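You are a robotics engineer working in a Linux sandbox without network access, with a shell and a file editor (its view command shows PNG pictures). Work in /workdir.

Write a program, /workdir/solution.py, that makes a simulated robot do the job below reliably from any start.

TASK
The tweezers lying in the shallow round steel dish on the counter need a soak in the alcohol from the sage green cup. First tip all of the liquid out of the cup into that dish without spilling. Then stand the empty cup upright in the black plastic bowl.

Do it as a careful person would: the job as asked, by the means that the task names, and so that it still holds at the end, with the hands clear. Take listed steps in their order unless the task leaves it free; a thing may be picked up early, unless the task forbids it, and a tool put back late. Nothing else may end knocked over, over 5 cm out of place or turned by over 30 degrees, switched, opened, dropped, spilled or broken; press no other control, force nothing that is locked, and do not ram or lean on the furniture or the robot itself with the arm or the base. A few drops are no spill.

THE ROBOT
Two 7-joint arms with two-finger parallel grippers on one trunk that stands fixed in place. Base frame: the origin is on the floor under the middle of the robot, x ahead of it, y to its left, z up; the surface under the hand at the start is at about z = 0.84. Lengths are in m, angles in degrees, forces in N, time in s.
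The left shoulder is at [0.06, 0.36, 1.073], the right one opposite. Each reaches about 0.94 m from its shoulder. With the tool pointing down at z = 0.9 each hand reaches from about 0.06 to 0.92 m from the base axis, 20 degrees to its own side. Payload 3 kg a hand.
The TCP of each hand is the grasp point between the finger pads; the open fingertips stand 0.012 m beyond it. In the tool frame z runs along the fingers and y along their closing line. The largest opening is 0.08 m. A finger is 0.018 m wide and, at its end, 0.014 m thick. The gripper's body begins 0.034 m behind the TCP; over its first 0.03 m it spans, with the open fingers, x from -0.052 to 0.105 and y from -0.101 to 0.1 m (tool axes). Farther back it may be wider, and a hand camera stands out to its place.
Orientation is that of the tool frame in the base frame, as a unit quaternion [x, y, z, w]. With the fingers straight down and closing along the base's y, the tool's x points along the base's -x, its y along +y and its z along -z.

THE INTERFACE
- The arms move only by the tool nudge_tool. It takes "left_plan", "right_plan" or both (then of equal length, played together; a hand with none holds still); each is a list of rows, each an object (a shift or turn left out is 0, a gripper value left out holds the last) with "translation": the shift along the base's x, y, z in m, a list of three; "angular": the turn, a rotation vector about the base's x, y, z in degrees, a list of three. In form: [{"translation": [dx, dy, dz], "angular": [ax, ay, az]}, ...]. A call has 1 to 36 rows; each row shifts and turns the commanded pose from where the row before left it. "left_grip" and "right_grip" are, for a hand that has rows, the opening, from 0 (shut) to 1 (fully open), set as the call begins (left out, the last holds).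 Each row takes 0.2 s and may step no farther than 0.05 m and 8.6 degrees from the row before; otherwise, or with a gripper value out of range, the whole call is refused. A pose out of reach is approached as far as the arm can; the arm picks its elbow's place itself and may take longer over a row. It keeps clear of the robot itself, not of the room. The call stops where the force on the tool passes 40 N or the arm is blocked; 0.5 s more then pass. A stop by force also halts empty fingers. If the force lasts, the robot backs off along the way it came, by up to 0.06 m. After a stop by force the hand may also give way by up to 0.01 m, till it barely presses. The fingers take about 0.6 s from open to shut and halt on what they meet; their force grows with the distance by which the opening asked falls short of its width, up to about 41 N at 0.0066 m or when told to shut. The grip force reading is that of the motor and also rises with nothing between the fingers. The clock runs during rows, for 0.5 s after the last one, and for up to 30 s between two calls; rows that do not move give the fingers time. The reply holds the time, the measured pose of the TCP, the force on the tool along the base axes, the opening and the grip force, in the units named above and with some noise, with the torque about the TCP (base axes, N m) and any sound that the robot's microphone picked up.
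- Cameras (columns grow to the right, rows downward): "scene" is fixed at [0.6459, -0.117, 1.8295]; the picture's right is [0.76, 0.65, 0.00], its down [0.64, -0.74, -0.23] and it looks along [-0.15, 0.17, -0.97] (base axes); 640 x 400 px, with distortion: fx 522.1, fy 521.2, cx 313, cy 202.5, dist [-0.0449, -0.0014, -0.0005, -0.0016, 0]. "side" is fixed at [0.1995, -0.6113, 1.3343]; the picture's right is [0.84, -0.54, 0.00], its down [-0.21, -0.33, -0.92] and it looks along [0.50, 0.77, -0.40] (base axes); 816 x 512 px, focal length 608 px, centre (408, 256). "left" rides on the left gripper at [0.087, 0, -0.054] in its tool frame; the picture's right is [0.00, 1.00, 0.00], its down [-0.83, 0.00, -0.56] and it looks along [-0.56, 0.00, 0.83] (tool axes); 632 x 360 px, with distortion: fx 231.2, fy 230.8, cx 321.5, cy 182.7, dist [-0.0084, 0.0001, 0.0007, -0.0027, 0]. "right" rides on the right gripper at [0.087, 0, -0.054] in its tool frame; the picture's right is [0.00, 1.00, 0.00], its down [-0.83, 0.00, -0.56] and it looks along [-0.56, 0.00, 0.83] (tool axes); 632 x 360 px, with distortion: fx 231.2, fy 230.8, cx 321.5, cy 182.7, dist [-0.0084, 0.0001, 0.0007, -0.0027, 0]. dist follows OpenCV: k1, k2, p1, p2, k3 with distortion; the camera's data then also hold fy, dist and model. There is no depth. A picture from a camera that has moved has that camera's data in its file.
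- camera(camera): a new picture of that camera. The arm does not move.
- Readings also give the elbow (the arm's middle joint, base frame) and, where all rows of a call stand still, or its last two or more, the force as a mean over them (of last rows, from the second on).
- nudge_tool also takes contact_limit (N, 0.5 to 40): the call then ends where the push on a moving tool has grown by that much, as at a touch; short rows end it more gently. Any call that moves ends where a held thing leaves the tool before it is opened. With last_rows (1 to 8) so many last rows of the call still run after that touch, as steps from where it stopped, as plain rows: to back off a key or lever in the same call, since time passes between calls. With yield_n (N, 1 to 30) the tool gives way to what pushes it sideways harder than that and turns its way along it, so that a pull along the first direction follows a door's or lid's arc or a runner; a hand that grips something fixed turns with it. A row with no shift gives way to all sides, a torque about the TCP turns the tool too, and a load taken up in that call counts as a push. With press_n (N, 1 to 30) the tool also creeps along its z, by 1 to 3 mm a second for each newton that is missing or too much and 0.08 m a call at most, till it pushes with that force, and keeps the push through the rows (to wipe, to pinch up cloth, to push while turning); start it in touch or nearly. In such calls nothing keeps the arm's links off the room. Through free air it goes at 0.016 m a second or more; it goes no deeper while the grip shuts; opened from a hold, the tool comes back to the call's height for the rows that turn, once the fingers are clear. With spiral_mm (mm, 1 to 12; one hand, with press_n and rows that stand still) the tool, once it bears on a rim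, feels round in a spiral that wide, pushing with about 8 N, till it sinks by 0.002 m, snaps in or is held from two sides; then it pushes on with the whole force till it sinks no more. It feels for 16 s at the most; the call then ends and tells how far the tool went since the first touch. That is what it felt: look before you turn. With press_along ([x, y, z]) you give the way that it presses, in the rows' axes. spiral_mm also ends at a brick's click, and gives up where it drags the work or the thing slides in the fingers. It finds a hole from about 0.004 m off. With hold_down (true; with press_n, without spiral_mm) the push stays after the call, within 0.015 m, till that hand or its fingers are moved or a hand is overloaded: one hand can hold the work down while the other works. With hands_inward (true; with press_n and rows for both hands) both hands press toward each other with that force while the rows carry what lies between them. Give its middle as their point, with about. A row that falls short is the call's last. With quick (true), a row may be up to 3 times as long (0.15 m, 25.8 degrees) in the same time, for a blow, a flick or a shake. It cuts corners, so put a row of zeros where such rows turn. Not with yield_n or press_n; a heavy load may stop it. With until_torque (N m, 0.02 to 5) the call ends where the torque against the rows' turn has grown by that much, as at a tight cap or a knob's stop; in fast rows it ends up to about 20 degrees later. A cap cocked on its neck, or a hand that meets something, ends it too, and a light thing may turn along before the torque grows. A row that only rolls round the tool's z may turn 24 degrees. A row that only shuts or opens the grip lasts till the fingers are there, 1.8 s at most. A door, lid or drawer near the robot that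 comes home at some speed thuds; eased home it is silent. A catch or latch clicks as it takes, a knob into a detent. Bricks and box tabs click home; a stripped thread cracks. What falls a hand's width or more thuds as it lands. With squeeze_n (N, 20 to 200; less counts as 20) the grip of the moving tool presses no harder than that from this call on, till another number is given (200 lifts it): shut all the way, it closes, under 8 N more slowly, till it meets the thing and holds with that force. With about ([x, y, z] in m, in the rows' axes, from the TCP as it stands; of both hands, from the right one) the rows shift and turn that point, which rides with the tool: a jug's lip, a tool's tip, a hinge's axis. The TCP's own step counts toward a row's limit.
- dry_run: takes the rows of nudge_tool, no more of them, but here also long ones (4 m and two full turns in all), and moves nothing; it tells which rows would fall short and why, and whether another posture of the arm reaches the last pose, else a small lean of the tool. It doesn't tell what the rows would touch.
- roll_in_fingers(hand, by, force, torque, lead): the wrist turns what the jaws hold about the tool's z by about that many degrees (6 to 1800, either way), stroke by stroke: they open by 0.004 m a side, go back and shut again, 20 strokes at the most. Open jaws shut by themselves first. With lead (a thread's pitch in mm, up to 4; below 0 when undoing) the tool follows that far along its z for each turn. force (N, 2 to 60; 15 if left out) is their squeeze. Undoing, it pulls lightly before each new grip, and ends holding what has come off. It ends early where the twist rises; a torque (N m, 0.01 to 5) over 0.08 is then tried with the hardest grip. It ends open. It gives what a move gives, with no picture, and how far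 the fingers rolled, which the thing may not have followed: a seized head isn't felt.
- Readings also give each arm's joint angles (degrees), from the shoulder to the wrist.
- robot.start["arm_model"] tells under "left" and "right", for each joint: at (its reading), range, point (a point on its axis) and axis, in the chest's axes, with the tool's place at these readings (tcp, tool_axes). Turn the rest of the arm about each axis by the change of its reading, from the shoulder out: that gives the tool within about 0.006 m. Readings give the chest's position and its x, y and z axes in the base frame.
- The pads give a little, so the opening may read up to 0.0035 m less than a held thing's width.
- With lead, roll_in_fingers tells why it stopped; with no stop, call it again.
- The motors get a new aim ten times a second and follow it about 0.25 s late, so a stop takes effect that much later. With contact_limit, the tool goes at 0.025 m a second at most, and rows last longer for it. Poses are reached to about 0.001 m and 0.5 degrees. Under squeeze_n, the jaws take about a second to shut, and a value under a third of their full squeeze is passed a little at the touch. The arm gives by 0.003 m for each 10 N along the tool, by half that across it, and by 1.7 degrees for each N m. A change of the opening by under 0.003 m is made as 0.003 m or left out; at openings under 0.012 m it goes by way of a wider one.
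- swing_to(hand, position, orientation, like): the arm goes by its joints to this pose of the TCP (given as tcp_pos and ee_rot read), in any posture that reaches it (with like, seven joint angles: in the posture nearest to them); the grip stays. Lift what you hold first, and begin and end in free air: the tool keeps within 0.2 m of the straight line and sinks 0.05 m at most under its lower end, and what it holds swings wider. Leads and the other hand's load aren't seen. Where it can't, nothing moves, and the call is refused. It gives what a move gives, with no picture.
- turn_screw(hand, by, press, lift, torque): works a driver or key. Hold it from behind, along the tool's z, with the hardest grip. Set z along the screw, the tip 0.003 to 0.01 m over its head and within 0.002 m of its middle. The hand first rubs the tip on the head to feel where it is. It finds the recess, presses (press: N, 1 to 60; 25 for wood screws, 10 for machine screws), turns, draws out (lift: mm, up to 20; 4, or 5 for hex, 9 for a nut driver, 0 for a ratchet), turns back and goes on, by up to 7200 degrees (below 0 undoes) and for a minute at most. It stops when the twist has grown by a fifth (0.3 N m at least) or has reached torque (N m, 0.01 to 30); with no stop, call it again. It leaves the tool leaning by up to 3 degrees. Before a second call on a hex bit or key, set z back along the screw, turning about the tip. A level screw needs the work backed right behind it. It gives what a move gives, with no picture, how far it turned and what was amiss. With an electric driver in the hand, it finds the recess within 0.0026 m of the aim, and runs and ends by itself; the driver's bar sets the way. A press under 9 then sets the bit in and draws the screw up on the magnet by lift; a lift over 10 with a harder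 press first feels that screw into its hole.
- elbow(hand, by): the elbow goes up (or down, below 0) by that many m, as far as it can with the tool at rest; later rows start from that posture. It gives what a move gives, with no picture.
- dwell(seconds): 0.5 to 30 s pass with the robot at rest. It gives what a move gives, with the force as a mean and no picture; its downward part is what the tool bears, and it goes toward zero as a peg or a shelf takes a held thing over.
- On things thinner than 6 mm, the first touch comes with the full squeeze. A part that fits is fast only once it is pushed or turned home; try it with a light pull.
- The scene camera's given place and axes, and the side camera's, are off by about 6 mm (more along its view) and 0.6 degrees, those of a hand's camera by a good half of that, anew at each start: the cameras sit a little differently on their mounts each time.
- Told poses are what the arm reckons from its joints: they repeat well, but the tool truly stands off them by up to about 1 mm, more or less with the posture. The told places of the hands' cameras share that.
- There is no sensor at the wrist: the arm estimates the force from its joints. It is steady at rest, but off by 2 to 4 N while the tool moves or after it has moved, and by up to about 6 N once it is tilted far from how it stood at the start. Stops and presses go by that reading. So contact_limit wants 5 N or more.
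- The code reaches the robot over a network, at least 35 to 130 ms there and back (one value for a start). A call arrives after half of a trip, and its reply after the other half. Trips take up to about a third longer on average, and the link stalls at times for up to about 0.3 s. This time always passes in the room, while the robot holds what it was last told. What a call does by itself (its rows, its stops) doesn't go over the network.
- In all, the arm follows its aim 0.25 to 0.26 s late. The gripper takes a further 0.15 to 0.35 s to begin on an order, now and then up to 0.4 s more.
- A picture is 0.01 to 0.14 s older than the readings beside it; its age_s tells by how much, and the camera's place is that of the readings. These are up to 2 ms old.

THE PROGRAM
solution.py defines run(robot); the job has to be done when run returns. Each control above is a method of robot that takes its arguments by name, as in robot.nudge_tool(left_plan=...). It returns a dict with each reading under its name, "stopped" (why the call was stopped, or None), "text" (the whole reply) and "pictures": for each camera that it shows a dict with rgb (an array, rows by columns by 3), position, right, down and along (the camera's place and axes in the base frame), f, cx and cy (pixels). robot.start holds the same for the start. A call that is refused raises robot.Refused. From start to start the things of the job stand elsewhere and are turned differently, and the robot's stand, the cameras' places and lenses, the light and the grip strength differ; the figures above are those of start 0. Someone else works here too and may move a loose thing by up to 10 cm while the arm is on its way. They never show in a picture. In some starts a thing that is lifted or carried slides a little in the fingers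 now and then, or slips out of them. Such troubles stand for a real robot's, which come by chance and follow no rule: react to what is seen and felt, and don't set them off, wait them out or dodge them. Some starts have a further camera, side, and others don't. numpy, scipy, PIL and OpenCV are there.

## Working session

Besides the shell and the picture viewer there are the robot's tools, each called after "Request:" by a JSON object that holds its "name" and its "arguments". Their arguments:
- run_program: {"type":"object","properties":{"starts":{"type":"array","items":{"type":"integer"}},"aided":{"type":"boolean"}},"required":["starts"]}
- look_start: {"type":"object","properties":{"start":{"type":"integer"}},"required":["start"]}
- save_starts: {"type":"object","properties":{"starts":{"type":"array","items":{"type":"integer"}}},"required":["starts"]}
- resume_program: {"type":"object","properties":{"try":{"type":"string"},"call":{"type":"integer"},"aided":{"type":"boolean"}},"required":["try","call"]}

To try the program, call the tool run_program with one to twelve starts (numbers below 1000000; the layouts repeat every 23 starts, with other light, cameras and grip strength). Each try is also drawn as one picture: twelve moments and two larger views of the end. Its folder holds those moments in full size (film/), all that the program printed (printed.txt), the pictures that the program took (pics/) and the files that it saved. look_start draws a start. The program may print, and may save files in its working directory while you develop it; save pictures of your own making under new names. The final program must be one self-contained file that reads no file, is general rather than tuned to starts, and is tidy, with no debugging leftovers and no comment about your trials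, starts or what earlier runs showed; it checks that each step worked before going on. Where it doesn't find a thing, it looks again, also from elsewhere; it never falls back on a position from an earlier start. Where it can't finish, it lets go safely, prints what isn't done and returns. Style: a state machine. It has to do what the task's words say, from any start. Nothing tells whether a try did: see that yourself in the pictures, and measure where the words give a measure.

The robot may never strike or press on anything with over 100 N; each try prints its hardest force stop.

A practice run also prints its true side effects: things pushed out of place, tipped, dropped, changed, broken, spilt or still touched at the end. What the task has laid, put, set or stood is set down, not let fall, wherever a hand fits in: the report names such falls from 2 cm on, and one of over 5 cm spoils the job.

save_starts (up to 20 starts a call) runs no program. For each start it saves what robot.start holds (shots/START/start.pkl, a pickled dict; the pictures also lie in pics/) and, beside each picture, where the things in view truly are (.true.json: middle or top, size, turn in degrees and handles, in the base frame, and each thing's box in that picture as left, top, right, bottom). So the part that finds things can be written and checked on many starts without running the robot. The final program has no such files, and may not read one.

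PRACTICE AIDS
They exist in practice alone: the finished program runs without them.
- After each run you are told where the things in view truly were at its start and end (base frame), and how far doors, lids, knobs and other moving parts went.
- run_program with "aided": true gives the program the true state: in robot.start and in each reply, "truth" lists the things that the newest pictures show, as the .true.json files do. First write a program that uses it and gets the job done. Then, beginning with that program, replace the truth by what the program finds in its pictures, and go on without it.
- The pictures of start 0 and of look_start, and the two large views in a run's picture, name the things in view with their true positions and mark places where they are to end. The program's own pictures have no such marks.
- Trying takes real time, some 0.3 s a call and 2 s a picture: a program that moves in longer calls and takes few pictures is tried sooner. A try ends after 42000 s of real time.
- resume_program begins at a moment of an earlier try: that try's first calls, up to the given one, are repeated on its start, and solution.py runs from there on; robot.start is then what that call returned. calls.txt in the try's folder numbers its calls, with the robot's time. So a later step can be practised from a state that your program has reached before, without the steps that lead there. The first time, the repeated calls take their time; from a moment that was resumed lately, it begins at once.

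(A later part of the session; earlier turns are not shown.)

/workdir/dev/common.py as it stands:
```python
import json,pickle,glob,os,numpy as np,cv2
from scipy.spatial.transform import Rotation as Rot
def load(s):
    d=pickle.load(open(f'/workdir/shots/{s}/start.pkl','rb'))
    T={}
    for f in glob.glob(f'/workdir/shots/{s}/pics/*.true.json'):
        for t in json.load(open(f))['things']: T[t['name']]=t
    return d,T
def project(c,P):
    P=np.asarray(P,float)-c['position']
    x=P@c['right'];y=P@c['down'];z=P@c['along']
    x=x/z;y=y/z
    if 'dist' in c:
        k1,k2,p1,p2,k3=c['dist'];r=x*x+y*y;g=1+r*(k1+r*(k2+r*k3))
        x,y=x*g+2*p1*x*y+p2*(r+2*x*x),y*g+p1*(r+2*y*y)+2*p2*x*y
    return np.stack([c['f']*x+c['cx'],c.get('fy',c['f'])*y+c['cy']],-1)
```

View /workdir/dev/a.png

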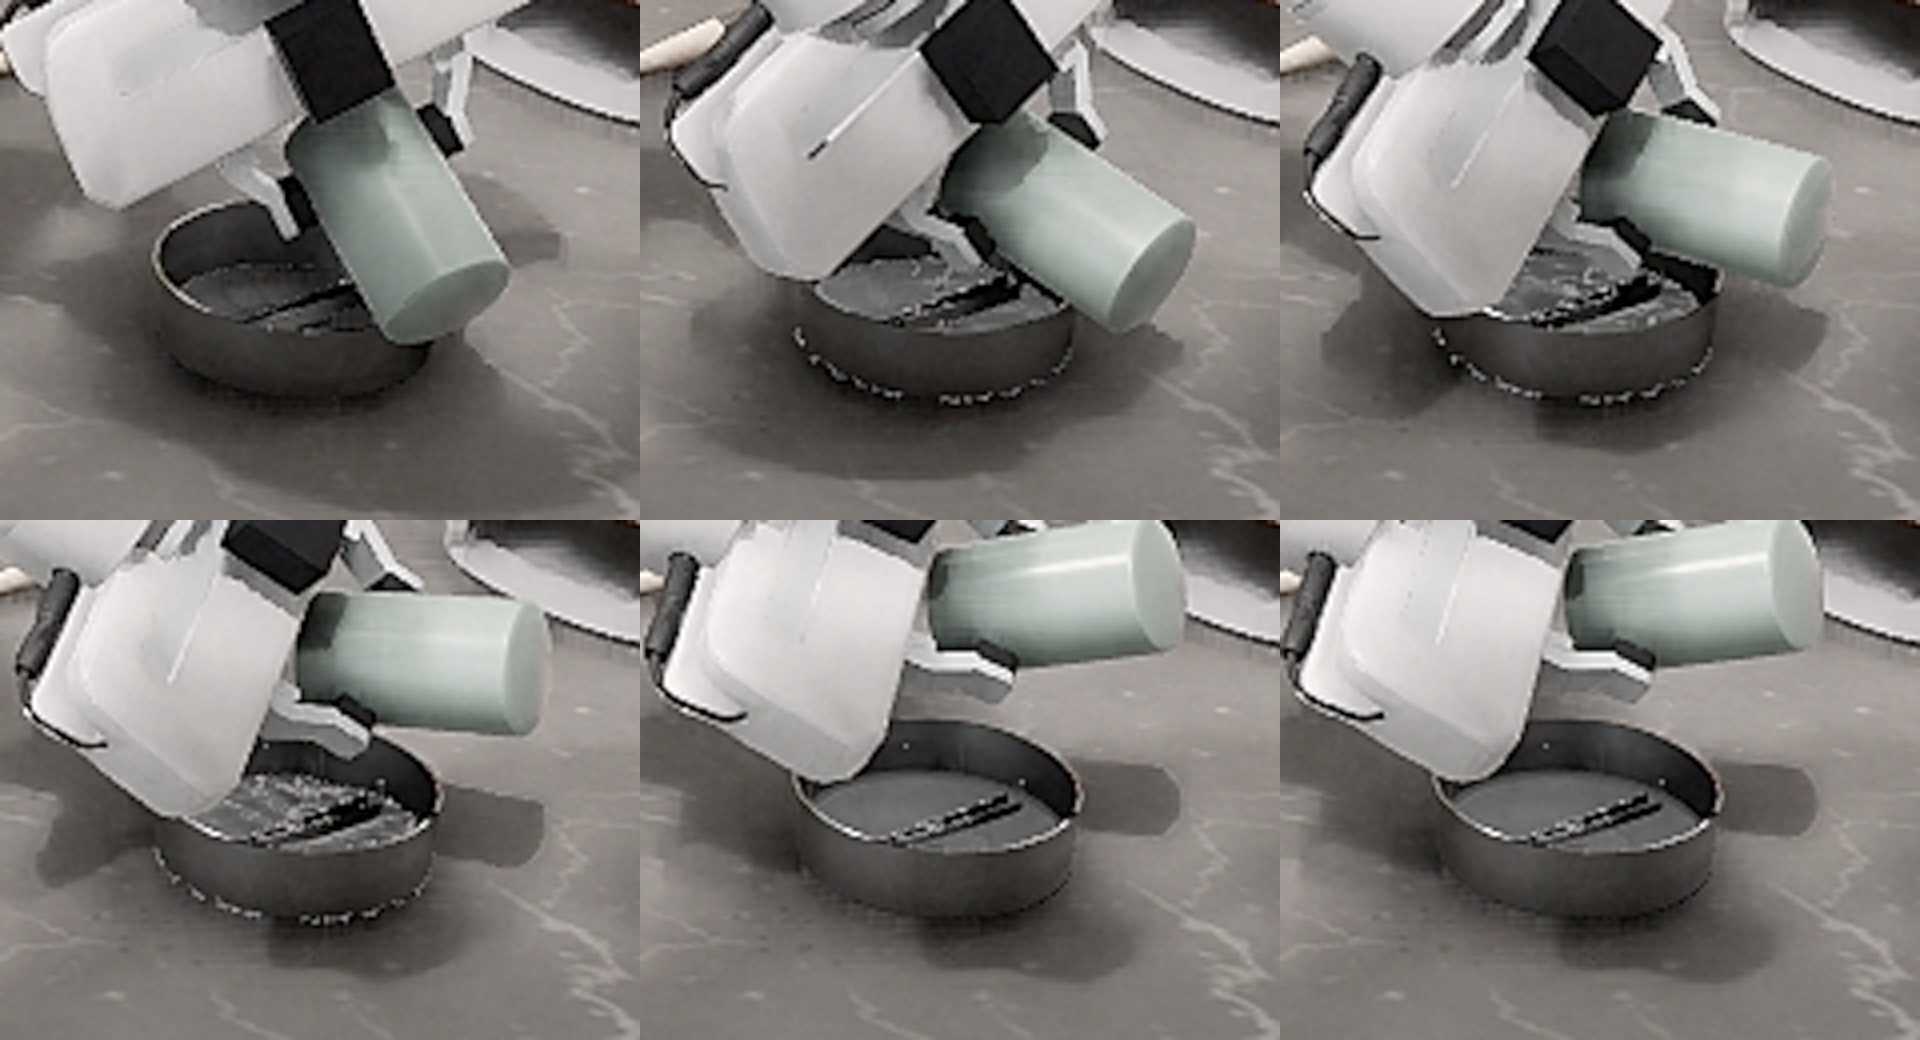

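```bash
cd /workdir/dev; cat > kin.py <<'E'
from common import *
UP=np.array([0,0,1.])
def unit(v): return v/np.linalg.norm(v)
def rotm(w,a):
    K=np.array([[0,-w[2],w[1]],[w[2],0,-w[0]],[-w[1],w[0],0]]); return np.eye(3)+np.sin(a)*K+(1-np.cos(a))*K@K
class Kin:
    def __init__(s,st,h):
        m=st['arm_model'][h]; o=np.array(st['chest position']); s.q0=np.radians(m['at']); s.lim=np.radians(m['range'])
        s.P=np.array(m['point'])+o; s.W=np.array([unit(np.array(a)) for a in m['axis']]); s.t=np.array(m['tcp'])+o; s.R=Rot.from_quat(st[h+'_ee_rot']).as_matrix()
    def fk(s,q):
        R=np.eye(3); t=np.zeros(3); P=[];W=[]
        for p,w,a in zip(s.P,s.W,q-s.q0):
            P.append(R@p+t); W.append(R@w); Q=rotm(w,a); t=t+R@(p-Q@p); R=R@Q
        p=R@s.t+t; P=np.array(P);W=np.array(W)
        return p,R@s.R,np.vstack([np.cross(W,p-P).T,W.T]),P
    def ik(s,q,p,R,it=30,lam=0.01,null=None,wt=1):
        q=q.copy()
        for i in range(it):
            a,A,J,_=s.fk(q); e=np.r_[p-a,Rot.from_matrix(R@A.T).as_rotvec()*wt]; J=J*np.array([1,1,1,wt,wt,wt])[:,None]
            Ji=J.T@np.linalg.inv(J@J.T+lam**2*np.eye(6)); d=Ji@e
            if null is not None: d+=(np.eye(7)-Ji@J)@null(q)
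            d*=min(1,0.3/max(np.abs(d).max(),1e-9))
            q=np.clip(q+d,s.lim[:,0],s.lim[:,1])
            if null is None and np.abs(e).max()<1e-4: break
        return q,np.linalg.norm(e[:3]),np.linalg.norm(e[3:])/wt
def orient(u,heading):
    f=unit(np.array([0,0,1.])-u[2]*u); h=np.radians(heading); F=np.array([np.cos(h),np.sin(h),0])
    return np.column_stack([F,np.cross(UP,F),UP])@np.array([f,np.cross(u,f),u])
E
cat > k1.py <<'E'
from kin import *
import re
d,T=load(0); K=Kin(d,'left')
L=[]
for l in open('../runs/004_start0/printed.txt'):
    m=re.search(r'^(\w+) [\d.]+ None \[(.*?)\] err \[.*?\] [\d.]+ (\[.*?\])',l)
    if m: L.append((m[1],np.array(m[2].split(),float),np.radians(eval(m[3]))))
np.set_printoptions(precision=1,suppress=True,linewidth=200)
for (n0,p0,q0),(n1,p1,q1) in zip(L,L[1:]):
    a,A,_,_=K.fk(q0); b,B,J,P=K.fk(q1); rv=Rot.from_matrix(B@A.T).as_rotvec(); q=q0
    for t in np.linspace(0,1,40)[1:]: q,_,_=K.ik(q,a+t*(b-a),Rot.from_rotvec(t*rv).as_matrix()@A,lam=0.001)
    print(n1,(b-p1)*1000,np.degrees(q1),np.degrees(q-q1),np.round(P[3],2)*100,np.linalg.svd(J)[1][-1].round(3))
E
python3 k1.py
```

```text
above [-0.4 -0.2  0.1] [ 115.4  -59.8  -99.   125.6  -68.7   16.3 -180.2] [-176.9  102.1  176.1    5.5   41.3  -12.7  -28.8] [ 25.  58. 122.] 0.149
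near [-0.4  0.2  0. ] [ 123.   -60.8 -112.6  122.9  -79.3    6.9 -174.1] [ 0.2  0.4 -0.2  0.1  0.4 -0.3 -0.2] [ 28.  56. 120.] 0.095
down [-0.1 -0.2 -0.1] [ 127.5  -60.2 -119.3  120.5  -85.7    1.8 -168.4] [-0.4 -0.7  0.5 -0.1 -0.7  0.7  0.2] [ 30.  55. 120.] 0.065
shut [-0.6 -0.4 -0. ] [ 127.6  -60.6 -119.2  120.3  -85.2    2.2 -169.1] [ 0.  0. -0.  0.  0. -0. -0.] [ 30.  55. 119.] 0.068
lift [-0.5  0.2 -0.5] [ 125.7  -60.3 -116.8  121.6  -82.8    3.8 -171.1] [ 0.1  0.1 -0.1  0.   0.2 -0.1 -0.1] [ 29.  56. 120.] 0.077
lift [-0.1  0.5 -0.3] [ 119.1  -60.  -106.1  124.7  -74.    11.3 -177.4] [ 0.1  0.3 -0.1  0.   0.3 -0.2 -0.2] [ 27.  57. 121.] 0.121
carry [0.1 0.1 0.2] [ 150.1  -56.6 -121.2   96.3  -89.6   13.4 -139.6] [ 0.9  1.1 -1.5  0.   1.3 -1.2 -0. ] [ 34.  44. 121.] 0.111
lower [0.3 0.6 0.5] [ 151.9  -58.9 -123.8   94.6  -94.9   12.  -135.6] [ 0.2  0.2 -0.3 -0.   0.2 -0.2  0. ] [ 35.  44. 120.] 0.101
pour15 [0.1 0.1 0.9] [ 151.3  -58.7 -117.9   95.5  -76.1   27.4 -140. ] [ 0.1  0.1 -0.1  0.   0.2 -0.1 -0. ] [ 35.  44. 120.] 0.155
pour30 [-0.6 -0.6  0.2] [ 156.3  -58.7 -116.7   89.4  -64.9   41.7 -127.7] [ 0.1  0.2 -0.3  0.   0.4 -0.2 -0.1] [ 35.  41. 121.] 0.151
pour45 [-0.   0.1 -0.4] [ 163.7  -60.6 -120.3   80.6  -60.    47.2  -97.6] [ 0.3  0.5 -0.8  0.1  0.9 -0.4 -0.3] [ 36.  37. 119.] 0.133
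pour60 [0.1 0.3 0.4] [ 163.9  -68.5 -115.3   74.9  -68.7   47.6  -61.5] [ 0.1  0.3 -0.4  0.   0.5 -0.3 -0.1] [ 38.  37. 116.] 0.124
pour75 [-0.2  0.3  0.2] [ 162.1  -69.4 -119.1   78.   -74.1   33.3  -34.8] [ 0.1  0.2 -0.3  0.   0.3 -0.2 -0.1] [ 38.  39. 115.] 0.129
pour90 [-0.4  0.4 -0.1] [ 161.1  -69.2 -124.9   79.8  -86.4   15.9  -10.3] [ 0.1  0.1 -0.2  0.   0.2 -0.1 -0. ] [ 38.  40. 114.] 0.107
pour100 [-0.4 -0.  -0.8] [ 157.3  -73.4 -119.8   79.  -108.3   12.    11.1] [ 4.1  5.3 -8.3 -1.2  4.1 -5.5  3.8] [ 38.  42. 112.] 0.088
pour110 [-0.2 -0.2  0.7] [ 152.5  -81.5 -109.8   78.3 -130.    11.1   25.5] [ 1.1  2.3 -2.5 -0.9 -0.4 -1.7  3.4] [ 38.  44. 109.] 0.092
hold [-0.2  0.5 -0.1] [ 152.2  -81.4 -109.7   78.8 -130.4   11.3   25.8] [-0. -0.  0.  0.  0.  0. -0.] [ 38.  44. 109.] 0.093
```

```bash
cd /workdir/dev; cat > k2.py <<'E'
from kin import *
import sys,time
np.set_printoptions(precision=0,suppress=True,linewidth=220)
ph=np.radians(50); a=np.array([np.sin(ph),0,-np.cos(ph)]); f=np.array([np.cos(ph),0,np.sin(ph)]); c=0.017*a+0.002*f
def trace(K,q,poses):
    sm=9;jm=999;er=0;wz=9
    for p,R in poses:
        q,e1,e2=K.ik(q,p,R,it=12,lam=0.003); _,_,J,P=K.fk(q)
        sm=min(sm,np.linalg.svd(J,compute_uv=False)[-1]); jm=min(jm,np.degrees(np.minimum(q-K.lim[:,0],K.lim[:,1]-q)).min()); er=max(er,e1,e2*0.1); wz=min(wz,P[4][2])
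    return q,(sm,jm,er,wz)
def line(A,B,n=8):
    rv=Rot.from_matrix(B[1]@A[1].T).as_rotvec()
    return [(A[0]+t*(B[0]-A[0]),Rot.from_rotvec(t*rv).as_matrix()@A[1]) for t in np.linspace(0,1,n+1)[1:]]
def fmt(m): return f's{m[0]:.3f} j{m[1]:3.0f} e{m[2]*1000:3.0f} w{m[3]:.2f}'
for s,h in [(16,'left'),(19,'left'),(0,'left'),(9,'left'),(6,'left'),(8,'left'),(1,'left'),(17,'right'),(21,'right')]:
    d,T=load(s); K=Kin(d,h); sg=1 if h=='left' else -1; sh=K.P[0]
    cup=np.array(T['sage tool cup']['centre'][:2])
    rad=lambda P:np.degrees(np.arctan2(P[1]-sh[1],P[0]-sh[0]))
    print('start',s,h,cup*100)
    for dl in (0,15,30,45,60):
      for q3 in (0,):
        R=orient(a,rad(cup)-sg*dl); g=np.r_[cup,0.925]-R@c
        seed=np.radians([-sg*rad(cup),30,q3,100,-dl*1.5,20,-180+dl*1.5])
        q,e1,e2=K.ik(seed,g+0.11*UP,R,it=60,null=lambda q:0.3*np.array([0,0,np.radians(q3)-q[2],0,0,0,0]))
        q1,m=trace(K,q,line((g+0.11*UP,R),(g,R),4))
        print('  ',dl,q3,np.degrees(q),np.degrees(q1),fmt(m))
E
python3 k2.py
```

```text
start 16 left [59. 30.]
   0 0 [   7.   -2.    0.  156.   -0.  -24. -180.] [   7.   19.    0.  154.   -0.  -33. -180.] s0.105 j  0 e 38 w0.97
   15 0 [ -10.    2.    0.  148.  -59.  -28. -146.] [ -12.   20.    8.  151.  -28.  -33. -178.] s0.082 j  0 e 32 w0.97
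   30 0 [ -17.    9.    2.  135.  -89.  -33. -131.] [ -33.   25.   20.  143.  -58.  -33. -171.] s0.079 j  0 e 13 w0.97
   45 0 [ -26.   17.    9.  122. -109.  -33. -124.] [ -50.   36.   35.  127. -103.  -29. -146.] s0.078 j  0 e 27 w0.98
   60 0 [ -32.   25.   18.  108. -125.  -33. -119.] [ -54.   49.   48.  107. -152.  -33. -109.] s0.115 j  0 e 51 w1.02
start 19 left [63. 31.]
   0 0 [   5.    4.   -0.  148.    0.  -22. -180.] [   5.   22.    0.  146.    0.  -33. -180.] s0.102 j  0 e 21 w0.97
   15 0 [ -11.    8.    0.  139.  -62.  -26. -141.] [  -7.   24.    1.  143.  -32.  -33. -171.] s0.077 j  0 e 20 w0.97
   30 0 [ -17.   15.    2.  125.  -93.  -33. -124.] [ -27.   29.   13.  134.  -64.  -33. -162.] s0.080 j  0 e  6 w0.98
   45 0 [ -26.   23.   11.  112. -113.  -33. -117.] [ -46.   40.   33.  115. -113.  -29. -132.] s0.089 j  0 e 22 w1.00
   60 0 [ -32.   32.   19.   97. -130.  -33. -111.] [ -51.   54.   49.   95. -160.  -33. -100.] s0.113 j  0 e 57 w1.03
start 0 left [66. 15.]
   0 0 [  19.   11.   -0.  137.    0.  -18. -180.] [  19.   28.    0.  135.    0.  -32. -180.] s0.103 j  1 e  0 w0.97
   15 0 [   5.   16.    0.  124.  -75.  -23. -126.] [  15.   30.   -8.  129.  -41.  -33. -158.] s0.062 j  0 e  5 w0.98
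   30 0 [ -58.   40.   71.  130.  -45.   -1. -188.] [ -37.   42.   46.  128.  -46.  -16. -190.] s0.110 j 17 e  0 w0.97
   45 0 [ -64.   57.   80.  127.  -40.   16. -209.] [ -56.   65.   66.  124.  -53.    8. -209.] s0.159 j  0 e  0 w0.98
   60 0 [ -12.   42.   19.   76. -137.  -33. -100.] [ -26.   61.   45.   76. -164.  -33.  -92.] s0.094 j  0 e 79 w1.04
start 9 left [60. -1.]
   0 0 [  34.   14.   -0.  132.    0.  -17. -180.] [  34.   30.    0.  130.    0.  -30. -180.] s0.105 j  3 e  0 w0.97
   15 0 [  19.   20.    0.  115.  -85.  -22. -115.] [  31.   33.   -9.  123.  -46.  -33. -152.] s0.051 j  0 e  0 w0.98
   30 0 [ -38.   41.   69.  126.  -37.    0. -195.] [ -22.   46.   48.  125.  -38.  -13. -198.] s0.138 j 11 e  0 w0.98
   45 0 [ -45.   58.   79.  122.  -38.   17. -209.] [ -39.   68.   67.  119.  -54.   11. -209.] s0.166 j  0 e  1 w0.98
   60 0 [   5.   48.   18.   66. -139.  -33.  -95.] [  -6.   64.   43.   66. -164.  -33.  -90.] s0.078 j  0 e 95 w1.05
start 6 left [84. 12.]
   0 0 [  17.   36.    0.   96.    0.   -2. -180.] [  17.   48.    0.   93.    0.  -12. -180.] s0.159 j 21 e  0 w0.97
   15 0 [  -6.   39.   28.   95.    9.    2. -209.] [  -6.   52.   28.   93.   -0.   -7. -209.] s0.143 j  0 e  0 w0.98
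   30 0 [ -25.   50.   51.   91.  -12.   12. -209.] [ -25.   64.   50.   88.  -30.    6. -209.] s0.143 j  0 e  0 w0.98
   45 0 [ -33.   64.   67.   84.  -25.   29. -209.] [ -37.   97.   86.   79.  -72.   39. -209.] s0.131 j  0 e  9 w0.98
   60 0 [ -32.   72.   74.   72.  -26.   48. -209.] [ -33.   99.   99.   71.  -70.   56. -209.] s0.113 j  0 e 60 w1.05
start 8 left [93. 20.]
   0 0 [  11.   51.   -0.   69.   -0.   10. -180.] [  11.   62.   -0.   66.   -0.    2. -180.] s0.097 j 29 e  0 w0.97
   15 0 [   1.   52.   15.   67.   15.   14. -209.] [  -4.   65.   24.   65.    1.    6. -209.] s0.094 j  0 e  1 w0.98
   30 0 [ -15.   60.   40.   62.   -3.   25. -209.] [ -22.   82.   60.   57.  -42.   23. -209.] s0.078 j  0 e  5 w0.98
   45 0 [ -15.   68.   48.   48.   -2.   42. -209.] [ -21.   99.  103.   44.  -74.   50. -209.] s0.051 j  0 e 49 w1.03
   60 0 [  -7.   75.   40.   25.    8.   65. -209.] [ -17.   80.   50.   44.   -3.   51. -209.] s0.032 j  0 e 83 w1.01
start 1 left [97. 18.]
   0 0 [  11.   66.    0.   43.    0.   22. -180.] [  11.   83.    0.   28.    0.   20. -180.] s0.002 j 16 e  0 w0.97
   15 0 [   9.   68.    3.   37.   21.   28. -209.] [   6.   87.   21.   21.    1.   26. -208.] s0.013 j  0 e  3 w0.98
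   30 0 [   1.   71.   21.   33.   15.   38. -209.] [  -4.   84.   42.   31.   -8.   31. -209.] s0.000 j  0 e 35 w1.00
   45 0 [  -6.   70.   34.   37.    9.   47. -209.] [ -13.   87.   62.   37.  -23.   42. -209.] s0.026 j  0 e 59 w1.00
   60 0 [  -9.   72.   40.   33.    7.   60. -209.] [ -12.   84.   58.   33.  -12.   55. -209.] s0.016 j  0 e 83 w1.02
start 17 right [63. 12.]
   0 0 [  40.   27.   -0.  112.    0.   -9. -180.] [  40.   40.   -0.  110.    0.  -20. -180.] s0.131 j 13 e  0 w0.97
   15 0 [   4.   33.   37.  111.  -14.   -5. -192.] [  12.   44.   28.  109.  -15.  -15. -194.] s0.146 j 15 e  0 w0.98
   30 0 [ -14.   45.   58.  108.  -17.    6. -209.] [  -8.   55.   49.  106.  -27.   -3. -209.] s0.171 j  0 e  0 w0.98
   45 0 [ -23.   61.   72.  101.  -32.   23. -209.] [ -23.   83.   73.   97.  -61.   25. -209.] s0.159 j  0 e  3 w0.98
   60 0 [  35.   68.  -35.   28. -105.  -33.  -83.] [ 35.  78. -38.  27. -96. -33. -92.] s0.012 j  0 e141 w1.07
start 21 right [76. 20.]
   0 0 [  38.   53.    0.   66.    0.   11. -180.] [  38.   64.    0.   62.    0.    3. -180.] s0.089 j 29 e  0 w0.97
   15 0 [  30.   54.   14.   64.   16.   16. -209.] [  25.   66.   23.   61.    1.    8. -209.] s0.086 j  0 e  1 w0.98
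   30 0 [  15.   61.   38.   58.   -1.   26. -209.] [   7.   84.   63.   53.  -45.   25. -209.] s0.069 j  0 e  7 w0.98
   45 0 [  17.   69.   41.   42.    4.   45. -209.] [  12.   99.  105.   36.  -72.   51. -209.] s0.030 j  0 e 41 w1.02
   60 0 [  23.   77.   40.   20.    8.   67. -209.] [  18.   87.   58.   26.  -11.   59. -209.] s0.002 j  0 e 85 w1.02
```

```bash
cd /workdir/dev; cat > k3.py <<'E'
exec(open('k2.py').read().split("for s,h in")[0])
for s,h in [(16,'left'),(0,'left'),(9,'left'),(6,'left'),(8,'left')]:
    d,T=load(s); K=Kin(d,h); sg=1 if h=='left' else -1; sh=K.P[0]
    cup=np.array(T['sage tool cup']['centre'][:2])
    rad=lambda P:np.degrees(np.arctan2(P[1]-sh[1],P[0]-sh[0]))
    print('start',s,h,cup*100)
    for dl in (-45,-30,-15,0,15,30):
      R=orient(a,rad(cup)-sg*dl); g=np.r_[cup,0.925]-R@c
      for q3 in (0,30,60):
        best=None
        for q5,q7 in ((-30,-170),(-90,-110)):
            seed=np.radians([-sg*rad(cup)-q3*.7,40,q3,110,q5,15,q7])
            q,e1,e2=K.ik(seed,g,R,it=80,null=lambda q:0.3*np.array([0,0,np.radians(q3)-q[2],0,0,0,0]))
            q1,m=trace(K,q,line((g,R),(g+0.11*UP,R),4))
            jm=np.degrees(np.minimum(q-K.lim[:,0],K.lim[:,1]-q)).min(); m=(m[0],min(m[1],jm),max(m[2],e1),K.fk(q)[3][4][2])
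            if best is None or m[1]>best[2][1]: best=(q,q1,m)
        q,q1,m=best
        if m[1]>5: print('  ',dl,q3,np.degrees(q),np.degrees(q1),fmt(m),K.fk(q)[3][3]*100)
E
python3 k3.py
```

```text
start 16 left [59. 30.]
   -45 0 [ 12.   9.   0. 139. -97.  37. -43.] [ 12.  -5.   0. 141. -80.  37. -64.] s0.179 j 33 e  0 w1.09 [ 19.  33. 137.]
   -45 30 [-17.  11.  30. 139. -99.  41. -44.] [-18.  -6.  30. 141. -78.  34. -65.] s0.147 j 33 e  0 w1.09 [ 20.  36. 137.]
   -45 60 [ -46.   18.   60.  139. -102.   50.  -46.] [-53. -13.  63. 142. -71.  27. -68.] s0.073 j 32 e  0 w1.09 [ 21.  41. 136.]
   -30 0 [   8.    8.    0.  139. -117.   27.  -38.] [  8.  -7.  -1. 142. -94.  23. -65.] s0.127 j 32 e  0 w1.09 [ 19.  34. 137.]
   -30 30 [ -22.   10.   30.  140. -117.   31.  -41.] [-23.  -8.  29. 142. -93.  19. -65.] s0.111 j 32 e  0 w1.09 [ 19.  37. 137.]
   -30 60 [ -51.   16.   60.  141. -118.   38.  -46.] [-57. -14.  60. 142. -89.  12. -65.] s0.072 j 32 e  0 w1.09 [ 19.  41. 137.]
   -15 0 [   5.    9.    0.  137. -144.   18.  -26.] [   4.   -5.   -3.  139. -117.    8.  -57.] s0.079 j 20 e  0 w1.10 [ 19.  35. 137.]
   -15 30 [ -25.   10.   30.  138. -141.   21.  -33.] [ -27.   -5.   28.  138. -119.    6.  -54.] s0.077 j 23 e  0 w1.10 [ 19.  38. 137.]
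   -15 60 [ -56.   17.   60.  140. -137.   27.  -44.] [ -62.   -9.   63.  136. -125.    1.  -43.] s0.061 j 27 e  0 w1.09 [ 19.  43. 136.]
   30 0 [ -74.   50.   66.  128. -148.   -1.  -98.] [ -80.   29.   73.  126. -138.  -15.  -92.] s0.107 j 16 e  0 w1.03 [ 20.  59. 125.]
   30 30 [ -74.   49.   66.  127. -150.   -1.  -95.] [ -80.   29.   74.  126. -140.  -15.  -89.] s0.109 j 14 e  0 w1.03 [ 21.  59. 125.]
   30 60 [ -74.   50.   66.  128. -147.   -1.  -99.] [ -80.   29.   73.  126. -137.  -15.  -93.] s0.106 j 17 e  0 w1.03 [ 20.  59. 125.]
start 0 left [66. 15.]
   -45 0 [ 24.  22.  -0. 120. -90.  36. -53.] [ 23.  10.   2. 122. -76.  37. -70.] s0.191 j 52 e  0 w1.08 [ 24.  28. 134.]
   -45 30 [ -4.  25.  30. 121. -97.  45. -54.] [ -7.  12.  33. 122. -81.  42. -69.] s0.186 j 52 e  0 w1.08 [ 26.  33. 133.]
   -45 60 [ -29.   38.   60.  121. -107.   62.  -57.] [-40.  26.  72. 122. -93.  58. -68.] s0.125 j 52 e  0 w1.08 [ 29.  41. 129.]
   -30 0 [  20.   21.   -0.  121. -108.   24.  -49.] [ 19.   9.   0. 124. -88.  22. -72.] s0.142 j 50 e  0 w1.08 [ 24.  30. 134.]
   -30 30 [  -8.   24.   30.  122. -111.   33.  -54.] [-11.  10.  32. 124. -91.  27. -72.] s0.155 j 50 e  0 w1.08 [ 26.  35. 133.]
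   -30 60 [ -35.   37.   60.  124. -117.   48.  -62.] [-46.  23.  72. 125. -99.  41. -74.] s0.118 j 47 e  0 w1.07 [ 28.  43. 130.]
   -15 0 [  17.   22.    0.  118. -133.   13.  -38.] [  22.   10.   -9.  122. -103.    6.  -70.] s0.078 j 31 e  0 w1.09 [ 25.  30. 133.]
   -15 30 [ -12.   25.   30.  120. -129.   21.  -51.] [ -12.   11.   27.  123. -104.   12.  -73.] s0.100 j 35 e  0 w1.08 [ 26.  36. 133.]
   -15 60 [ -40.   39.   60.  124. -128.   35.  -67.] [ -49.   23.   69.  125. -107.   25.  -80.] s0.128 j 36 e  0 w1.07 [ 28.  45. 129.]
   0 30 [ -14.   27.   30.  115. -154.   10.  -39.] [  -2.   14.   15.  114. -135.   -4.  -52.] s0.048 j 10 e  0 w1.09 [ 27.  37. 132.]
   0 60 [ -44.   43.   60.  121. -137.   22.  -76.] [ -47.   24.   62.  122. -114.    9.  -87.] s0.098 j 27 e  0 w1.06 [ 29.  48. 128.]
   15 60 [ -46.   50.   60.  116. -138.   10.  -92.] [ -40.   26.   50.  117. -113.   -7.  -99.] s0.046 j 26 e  0 w1.04 [ 30.  51. 125.]
   30 0 [ -39.   49.   49.  108. -131.   -9. -107.] [ -26.   29.   34.  105. -126.  -25.  -94.] s0.076 j  8 e  0 w1.02 [ 31.  49. 124.]
   30 30 [ -39.   49.   49.  108. -133.   -9. -105.] [ -27.   29.   36.  104. -128.  -25.  -93.] s0.078 j  8 e  0 w1.02 [ 31.  48. 124.]
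   30 60 [ -48.   56.   57.  116. -106.   -1. -140.] [ -61.   48.   74.  126.  -68.    6. -172.] s0.030 j 28 e  0 w0.99 [ 30.  53. 121.]
start 9 left [60. -1.]
   -45 0 [ 38.  25.  -0. 116. -88.  36. -56.] [ 37.  13.   2. 117. -75.  38. -72.] s0.188 j 57 e  0 w1.08 [ 22.  23. 132.]
   -45 30 [ 12.  28.  30. 116. -96.  46. -56.] [  8.  16.  34. 117. -81.  44. -70.] s0.187 j 57 e  0 w1.08 [ 26.  28. 132.]
   -45 60 [ -13.   43.   60.  117. -108.   63.  -60.] [-22.  32.  71. 117. -95.  61. -70.] s0.144 j 56 e  0 w1.08 [ 31.  35. 128.]
   -30 0 [  34.   24.   -0.  116. -105.   24.  -53.] [ 33.  12.   1. 120. -85.  23. -75.] s0.144 j 54 e  0 w1.08 [ 23.  24. 133.]
   -30 30 [   7.   27.   30.  118. -110.   34.  -57.] [  3.  14.  33. 120. -90.  29. -75.] s0.166 j 54 e  0 w1.08 [ 26.  29. 132.]
   -30 60 [ -19.   42.   60.  120. -117.   50.  -65.] [ -28.   30.   71.  120. -101.   45.  -77.] s0.140 j 47 e  0 w1.07 [ 31.  37. 128.]
   -15 0 [  31.   25.    0.  113. -129.   12.  -42.] [ 37.  14.  -9. 118. -98.   6. -74.] s0.077 j 35 e  0 w1.09 [ 24.  25. 132.]
   -15 30 [   3.   28.   30.  116. -126.   21.  -56.] [   3.   15.   28.  119. -101.   13.  -77.] s0.106 j 38 e  0 w1.08 [ 27.  31. 132.]
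   -15 60 [ -24.   43.   60.  120. -127.   37.  -72.] [ -32.   30.   69.  121. -107.   29.  -84.] s0.147 j 37 e  0 w1.06 [ 31.  39. 128.]
   0 30 [   1.   31.   30.  110. -148.    9.  -47.] [  16.   17.   10.  111. -123.   -5.  -64.] s0.043 j 16 e  0 w1.09 [ 28.  32. 131.]
   0 60 [ -28.   47.   60.  117. -134.   23.  -82.] [ -32.   31.   63.  118. -109.   14.  -95.] s0.112 j 30 e  0 w1.05 [ 32.  42. 126.]
   15 30 [   0.   34.   30.  129.  -15.  -25. -194.] [ -18.   22.   48.  130.  -22.  -13. -185.] s0.089 j  8 e  0 w0.98 [ 30.  32. 129.]
   15 60 [ -30.   54.   60.  112. -130.   11. -102.] [ -27.   31.   53.  117.  -95.   -3. -120.] s0.040 j 30 e  0 w1.03 [ 34.  44. 123.]
   30 30 [ -18.   45.   41.  117.  -74.  -14. -162.] [ -42.   51.   73.  122.  -67.    8. -173.] s0.052 j 19 e  0 w0.98 [ 33.  39. 125.]
   30 60 [ -30.   56.   55.  113.  -96.   -2. -150.] [ -43.   52.   74.  122.  -69.    9. -172.] s0.055 j 31 e  0 w0.98 [ 34.  45. 121.]
start 6 left [84. 12.]
   -45 0 [ 21.  48.  -0.  79. -70.  38. -78.] [ 19.  39.   4.  80. -64.  43. -88.] s0.133 j 51 e  0 w1.06 [ 33.  26. 122.]
   -45 30 [  1.  53.  30.  78. -91.  51. -76.] [ -2.  44.  35.  79. -83.  55. -85.] s0.135 j 46 e  0 w1.06 [ 35.  31. 121.]
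   -45 60 [ -16.   67.   60.   79. -114.   68.  -79.] [ -18.   59.   66.   80. -107.   72.  -86.] s0.135 j 32 e  0 w1.05 [ 37.  37. 116.]
   -30 0 [ 17.  47.  -0.  83. -79.  23. -82.] [ 13.  37.   6.  86. -68.  28. -96.] s0.127 j 52 e  0 w1.05 [ 33.  28. 123.]
   -30 30 [ -4.  51.  30.  83. -98.  37. -81.] [ -8.  42.  35.  85. -86.  40. -93.] s0.142 j 48 e  0 w1.05 [ 35.  34. 122.]
   -30 60 [ -22.   66.   60.   84. -117.   54.  -87.] [ -25.   58.   67.   85. -108.   57.  -95.] s0.147 j 33 e  0 w1.04 [ 37.  41. 117.]
   -15 0 [ 13.  48.   0.  82. -85.   8. -88.] [   6.   37.   10.   88.  -68.   14. -109.] s0.091 j 41 e  0 w1.04 [ 34.  30. 123.]
   -15 30 [  -8.   52.   30.   83. -102.   22.  -90.] [ -12.   42.   36.   87.  -86.   25. -105.] s0.123 j 47 e  0 w1.04 [ 36.  36. 121.]
   -15 60 [ -26.   67.   60.   85. -119.   40.  -98.] [ -30.   59.   67.   87. -106.   43. -107.] s0.147 j 32 e  0 w1.03 [ 37.  43. 116.]
   0 0 [   9.   50.    0.   82.  -75.   -6. -110.] [  -6.   40.   23.   89.  -61.    6. -133.] s0.060 j 27 e  0 w1.02 [ 35.  31. 121.]
   0 30 [ -11.   55.   30.   81.  -98.    8. -107.] [ -18.   45.   39.   87.  -78.   14. -126.] s0.086 j 41 e  0 w1.02 [ 36.  38. 120.]
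   0 60 [ -29.   70.   60.   83. -114.   26. -116.] [ -33.   62.   67.   87. -100.   31. -126.] s0.131 j 29 e  0 w1.01 [ 37.  45. 114.]
   15 0 [  -9.   53.   27.   91.  -30.   -6. -181.] [ -16.   44.   36.   93.  -29.    3. -182.] s0.138 j 27 e  0 w0.97 [ 36.  37. 120.]
   15 30 [ -13.   57.   31.   86.  -57.   -3. -160.] [ -23.   49.   45.   90.  -52.    8. -166.] s0.100 j 30 e  0 w0.98 [ 36.  39. 119.]
   15 60 [ -31.   73.   60.   82.  -95.   16. -146.] [ -35.   66.   69.   87.  -84.   24. -154.] s0.114 j 26 e  0 w0.98 [ 37.  46. 112.]
   30 60 [ -31.   74.   60.   85.  -59.   13. -191.] [ -35.   66.   68.   87.  -55.   22. -191.] s0.131 j 18 e  0 w0.97 [ 37.  46. 112.]
start 8 left [93. 20.]
   -45 0 [ 15.  69.  -0.  44. -56.  45. -97.] [  15.   60.    3.   45.  -53.   50. -104.] s0.052 j 30 e  0 w1.03 [ 37.  28. 111.]
   -45 30 [  4.  73.  30.  42. -85.  54. -94.] [   3.   64.   33.   44.  -81.   59. -101.] s0.051 j 26 e  0 w1.04 [ 38.  30. 110.]
   -45 60 [  -5.   81.   60.   43. -113.   64.  -95.] [  -6.   73.   64.   44. -109.   69. -101.] s0.052 j 18 e  0 w1.04 [ 38.  32. 108.]
   -30 0 [  12.   63.   -0.   56.  -58.   28. -104.] [  10.   54.    5.   58.  -54.   34. -112.] s0.079 j 36 e  0 w1.03 [ 37.  30. 114.]
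   -30 30 [ -3.  67.  30.  54. -87.  39. -99.] [  -5.   59.   35.   57.  -81.   44. -107.] s0.081 j 32 e  0 w1.03 [ 38.  34. 113.]
   -30 60 [ -14.   78.   60.   55. -113.   51. -102.] [ -16.   70.   65.   57. -107.   57. -108.] s0.084 j 21 e  0 w1.03 [ 39.  37. 110.]
   -15 0 [   9.   63.   -0.   60.  -51.   13. -121.] [   5.   52.    7.   64.  -47.   20. -130.] s0.083 j 36 e  0 w1.01 [ 37.  31. 115.]
   -15 30 [  -7.   67.   30.   57.  -84.   25. -113.] [ -11.   58.   36.   62.  -76.   31. -122.] s0.085 j 32 e  0 w1.02 [ 38.  36. 113.]
   -15 60 [ -19.   78.   60.   58. -110.   38. -115.] [ -22.   70.   66.   61. -102.   44. -122.] s0.091 j 21 e  0 w1.01 [ 38.  40. 110.]
   0 0 [   7.   63.    3.   65.  -14.    2. -169.] [   5.   52.    7.   69.  -14.   10. -171.] s0.098 j 35 e  0 w0.97 [ 38.  32. 115.]
   0 30 [ -10.   69.   30.   59.  -67.   13. -140.] [ -14.   59.   38.   64.  -62.   20. -147.] s0.081 j 30 e  0 w0.99 [ 38.  37. 112.]
   0 60 [ -22.   80.   60.   58.  -98.   26. -137.] [ -25.   72.   66.   62.  -91.   34. -142.] s0.086 j 19 e  0 w0.99 [ 38.  41. 108.]
   15 30 [ -10.   68.   31.   64.  -23.    7. -193.] [ -12.   57.   34.   67.  -22.   15. -191.] s0.095 j 16 e  0 w0.98 [ 38.  37. 113.]
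   15 60 [ -23.   82.   60.   58.  -73.   20. -171.] [ -26.   73.   65.   62.  -70.   28. -172.] s0.084 j 17 e  0 w0.97 [ 38.  42. 108.]
```

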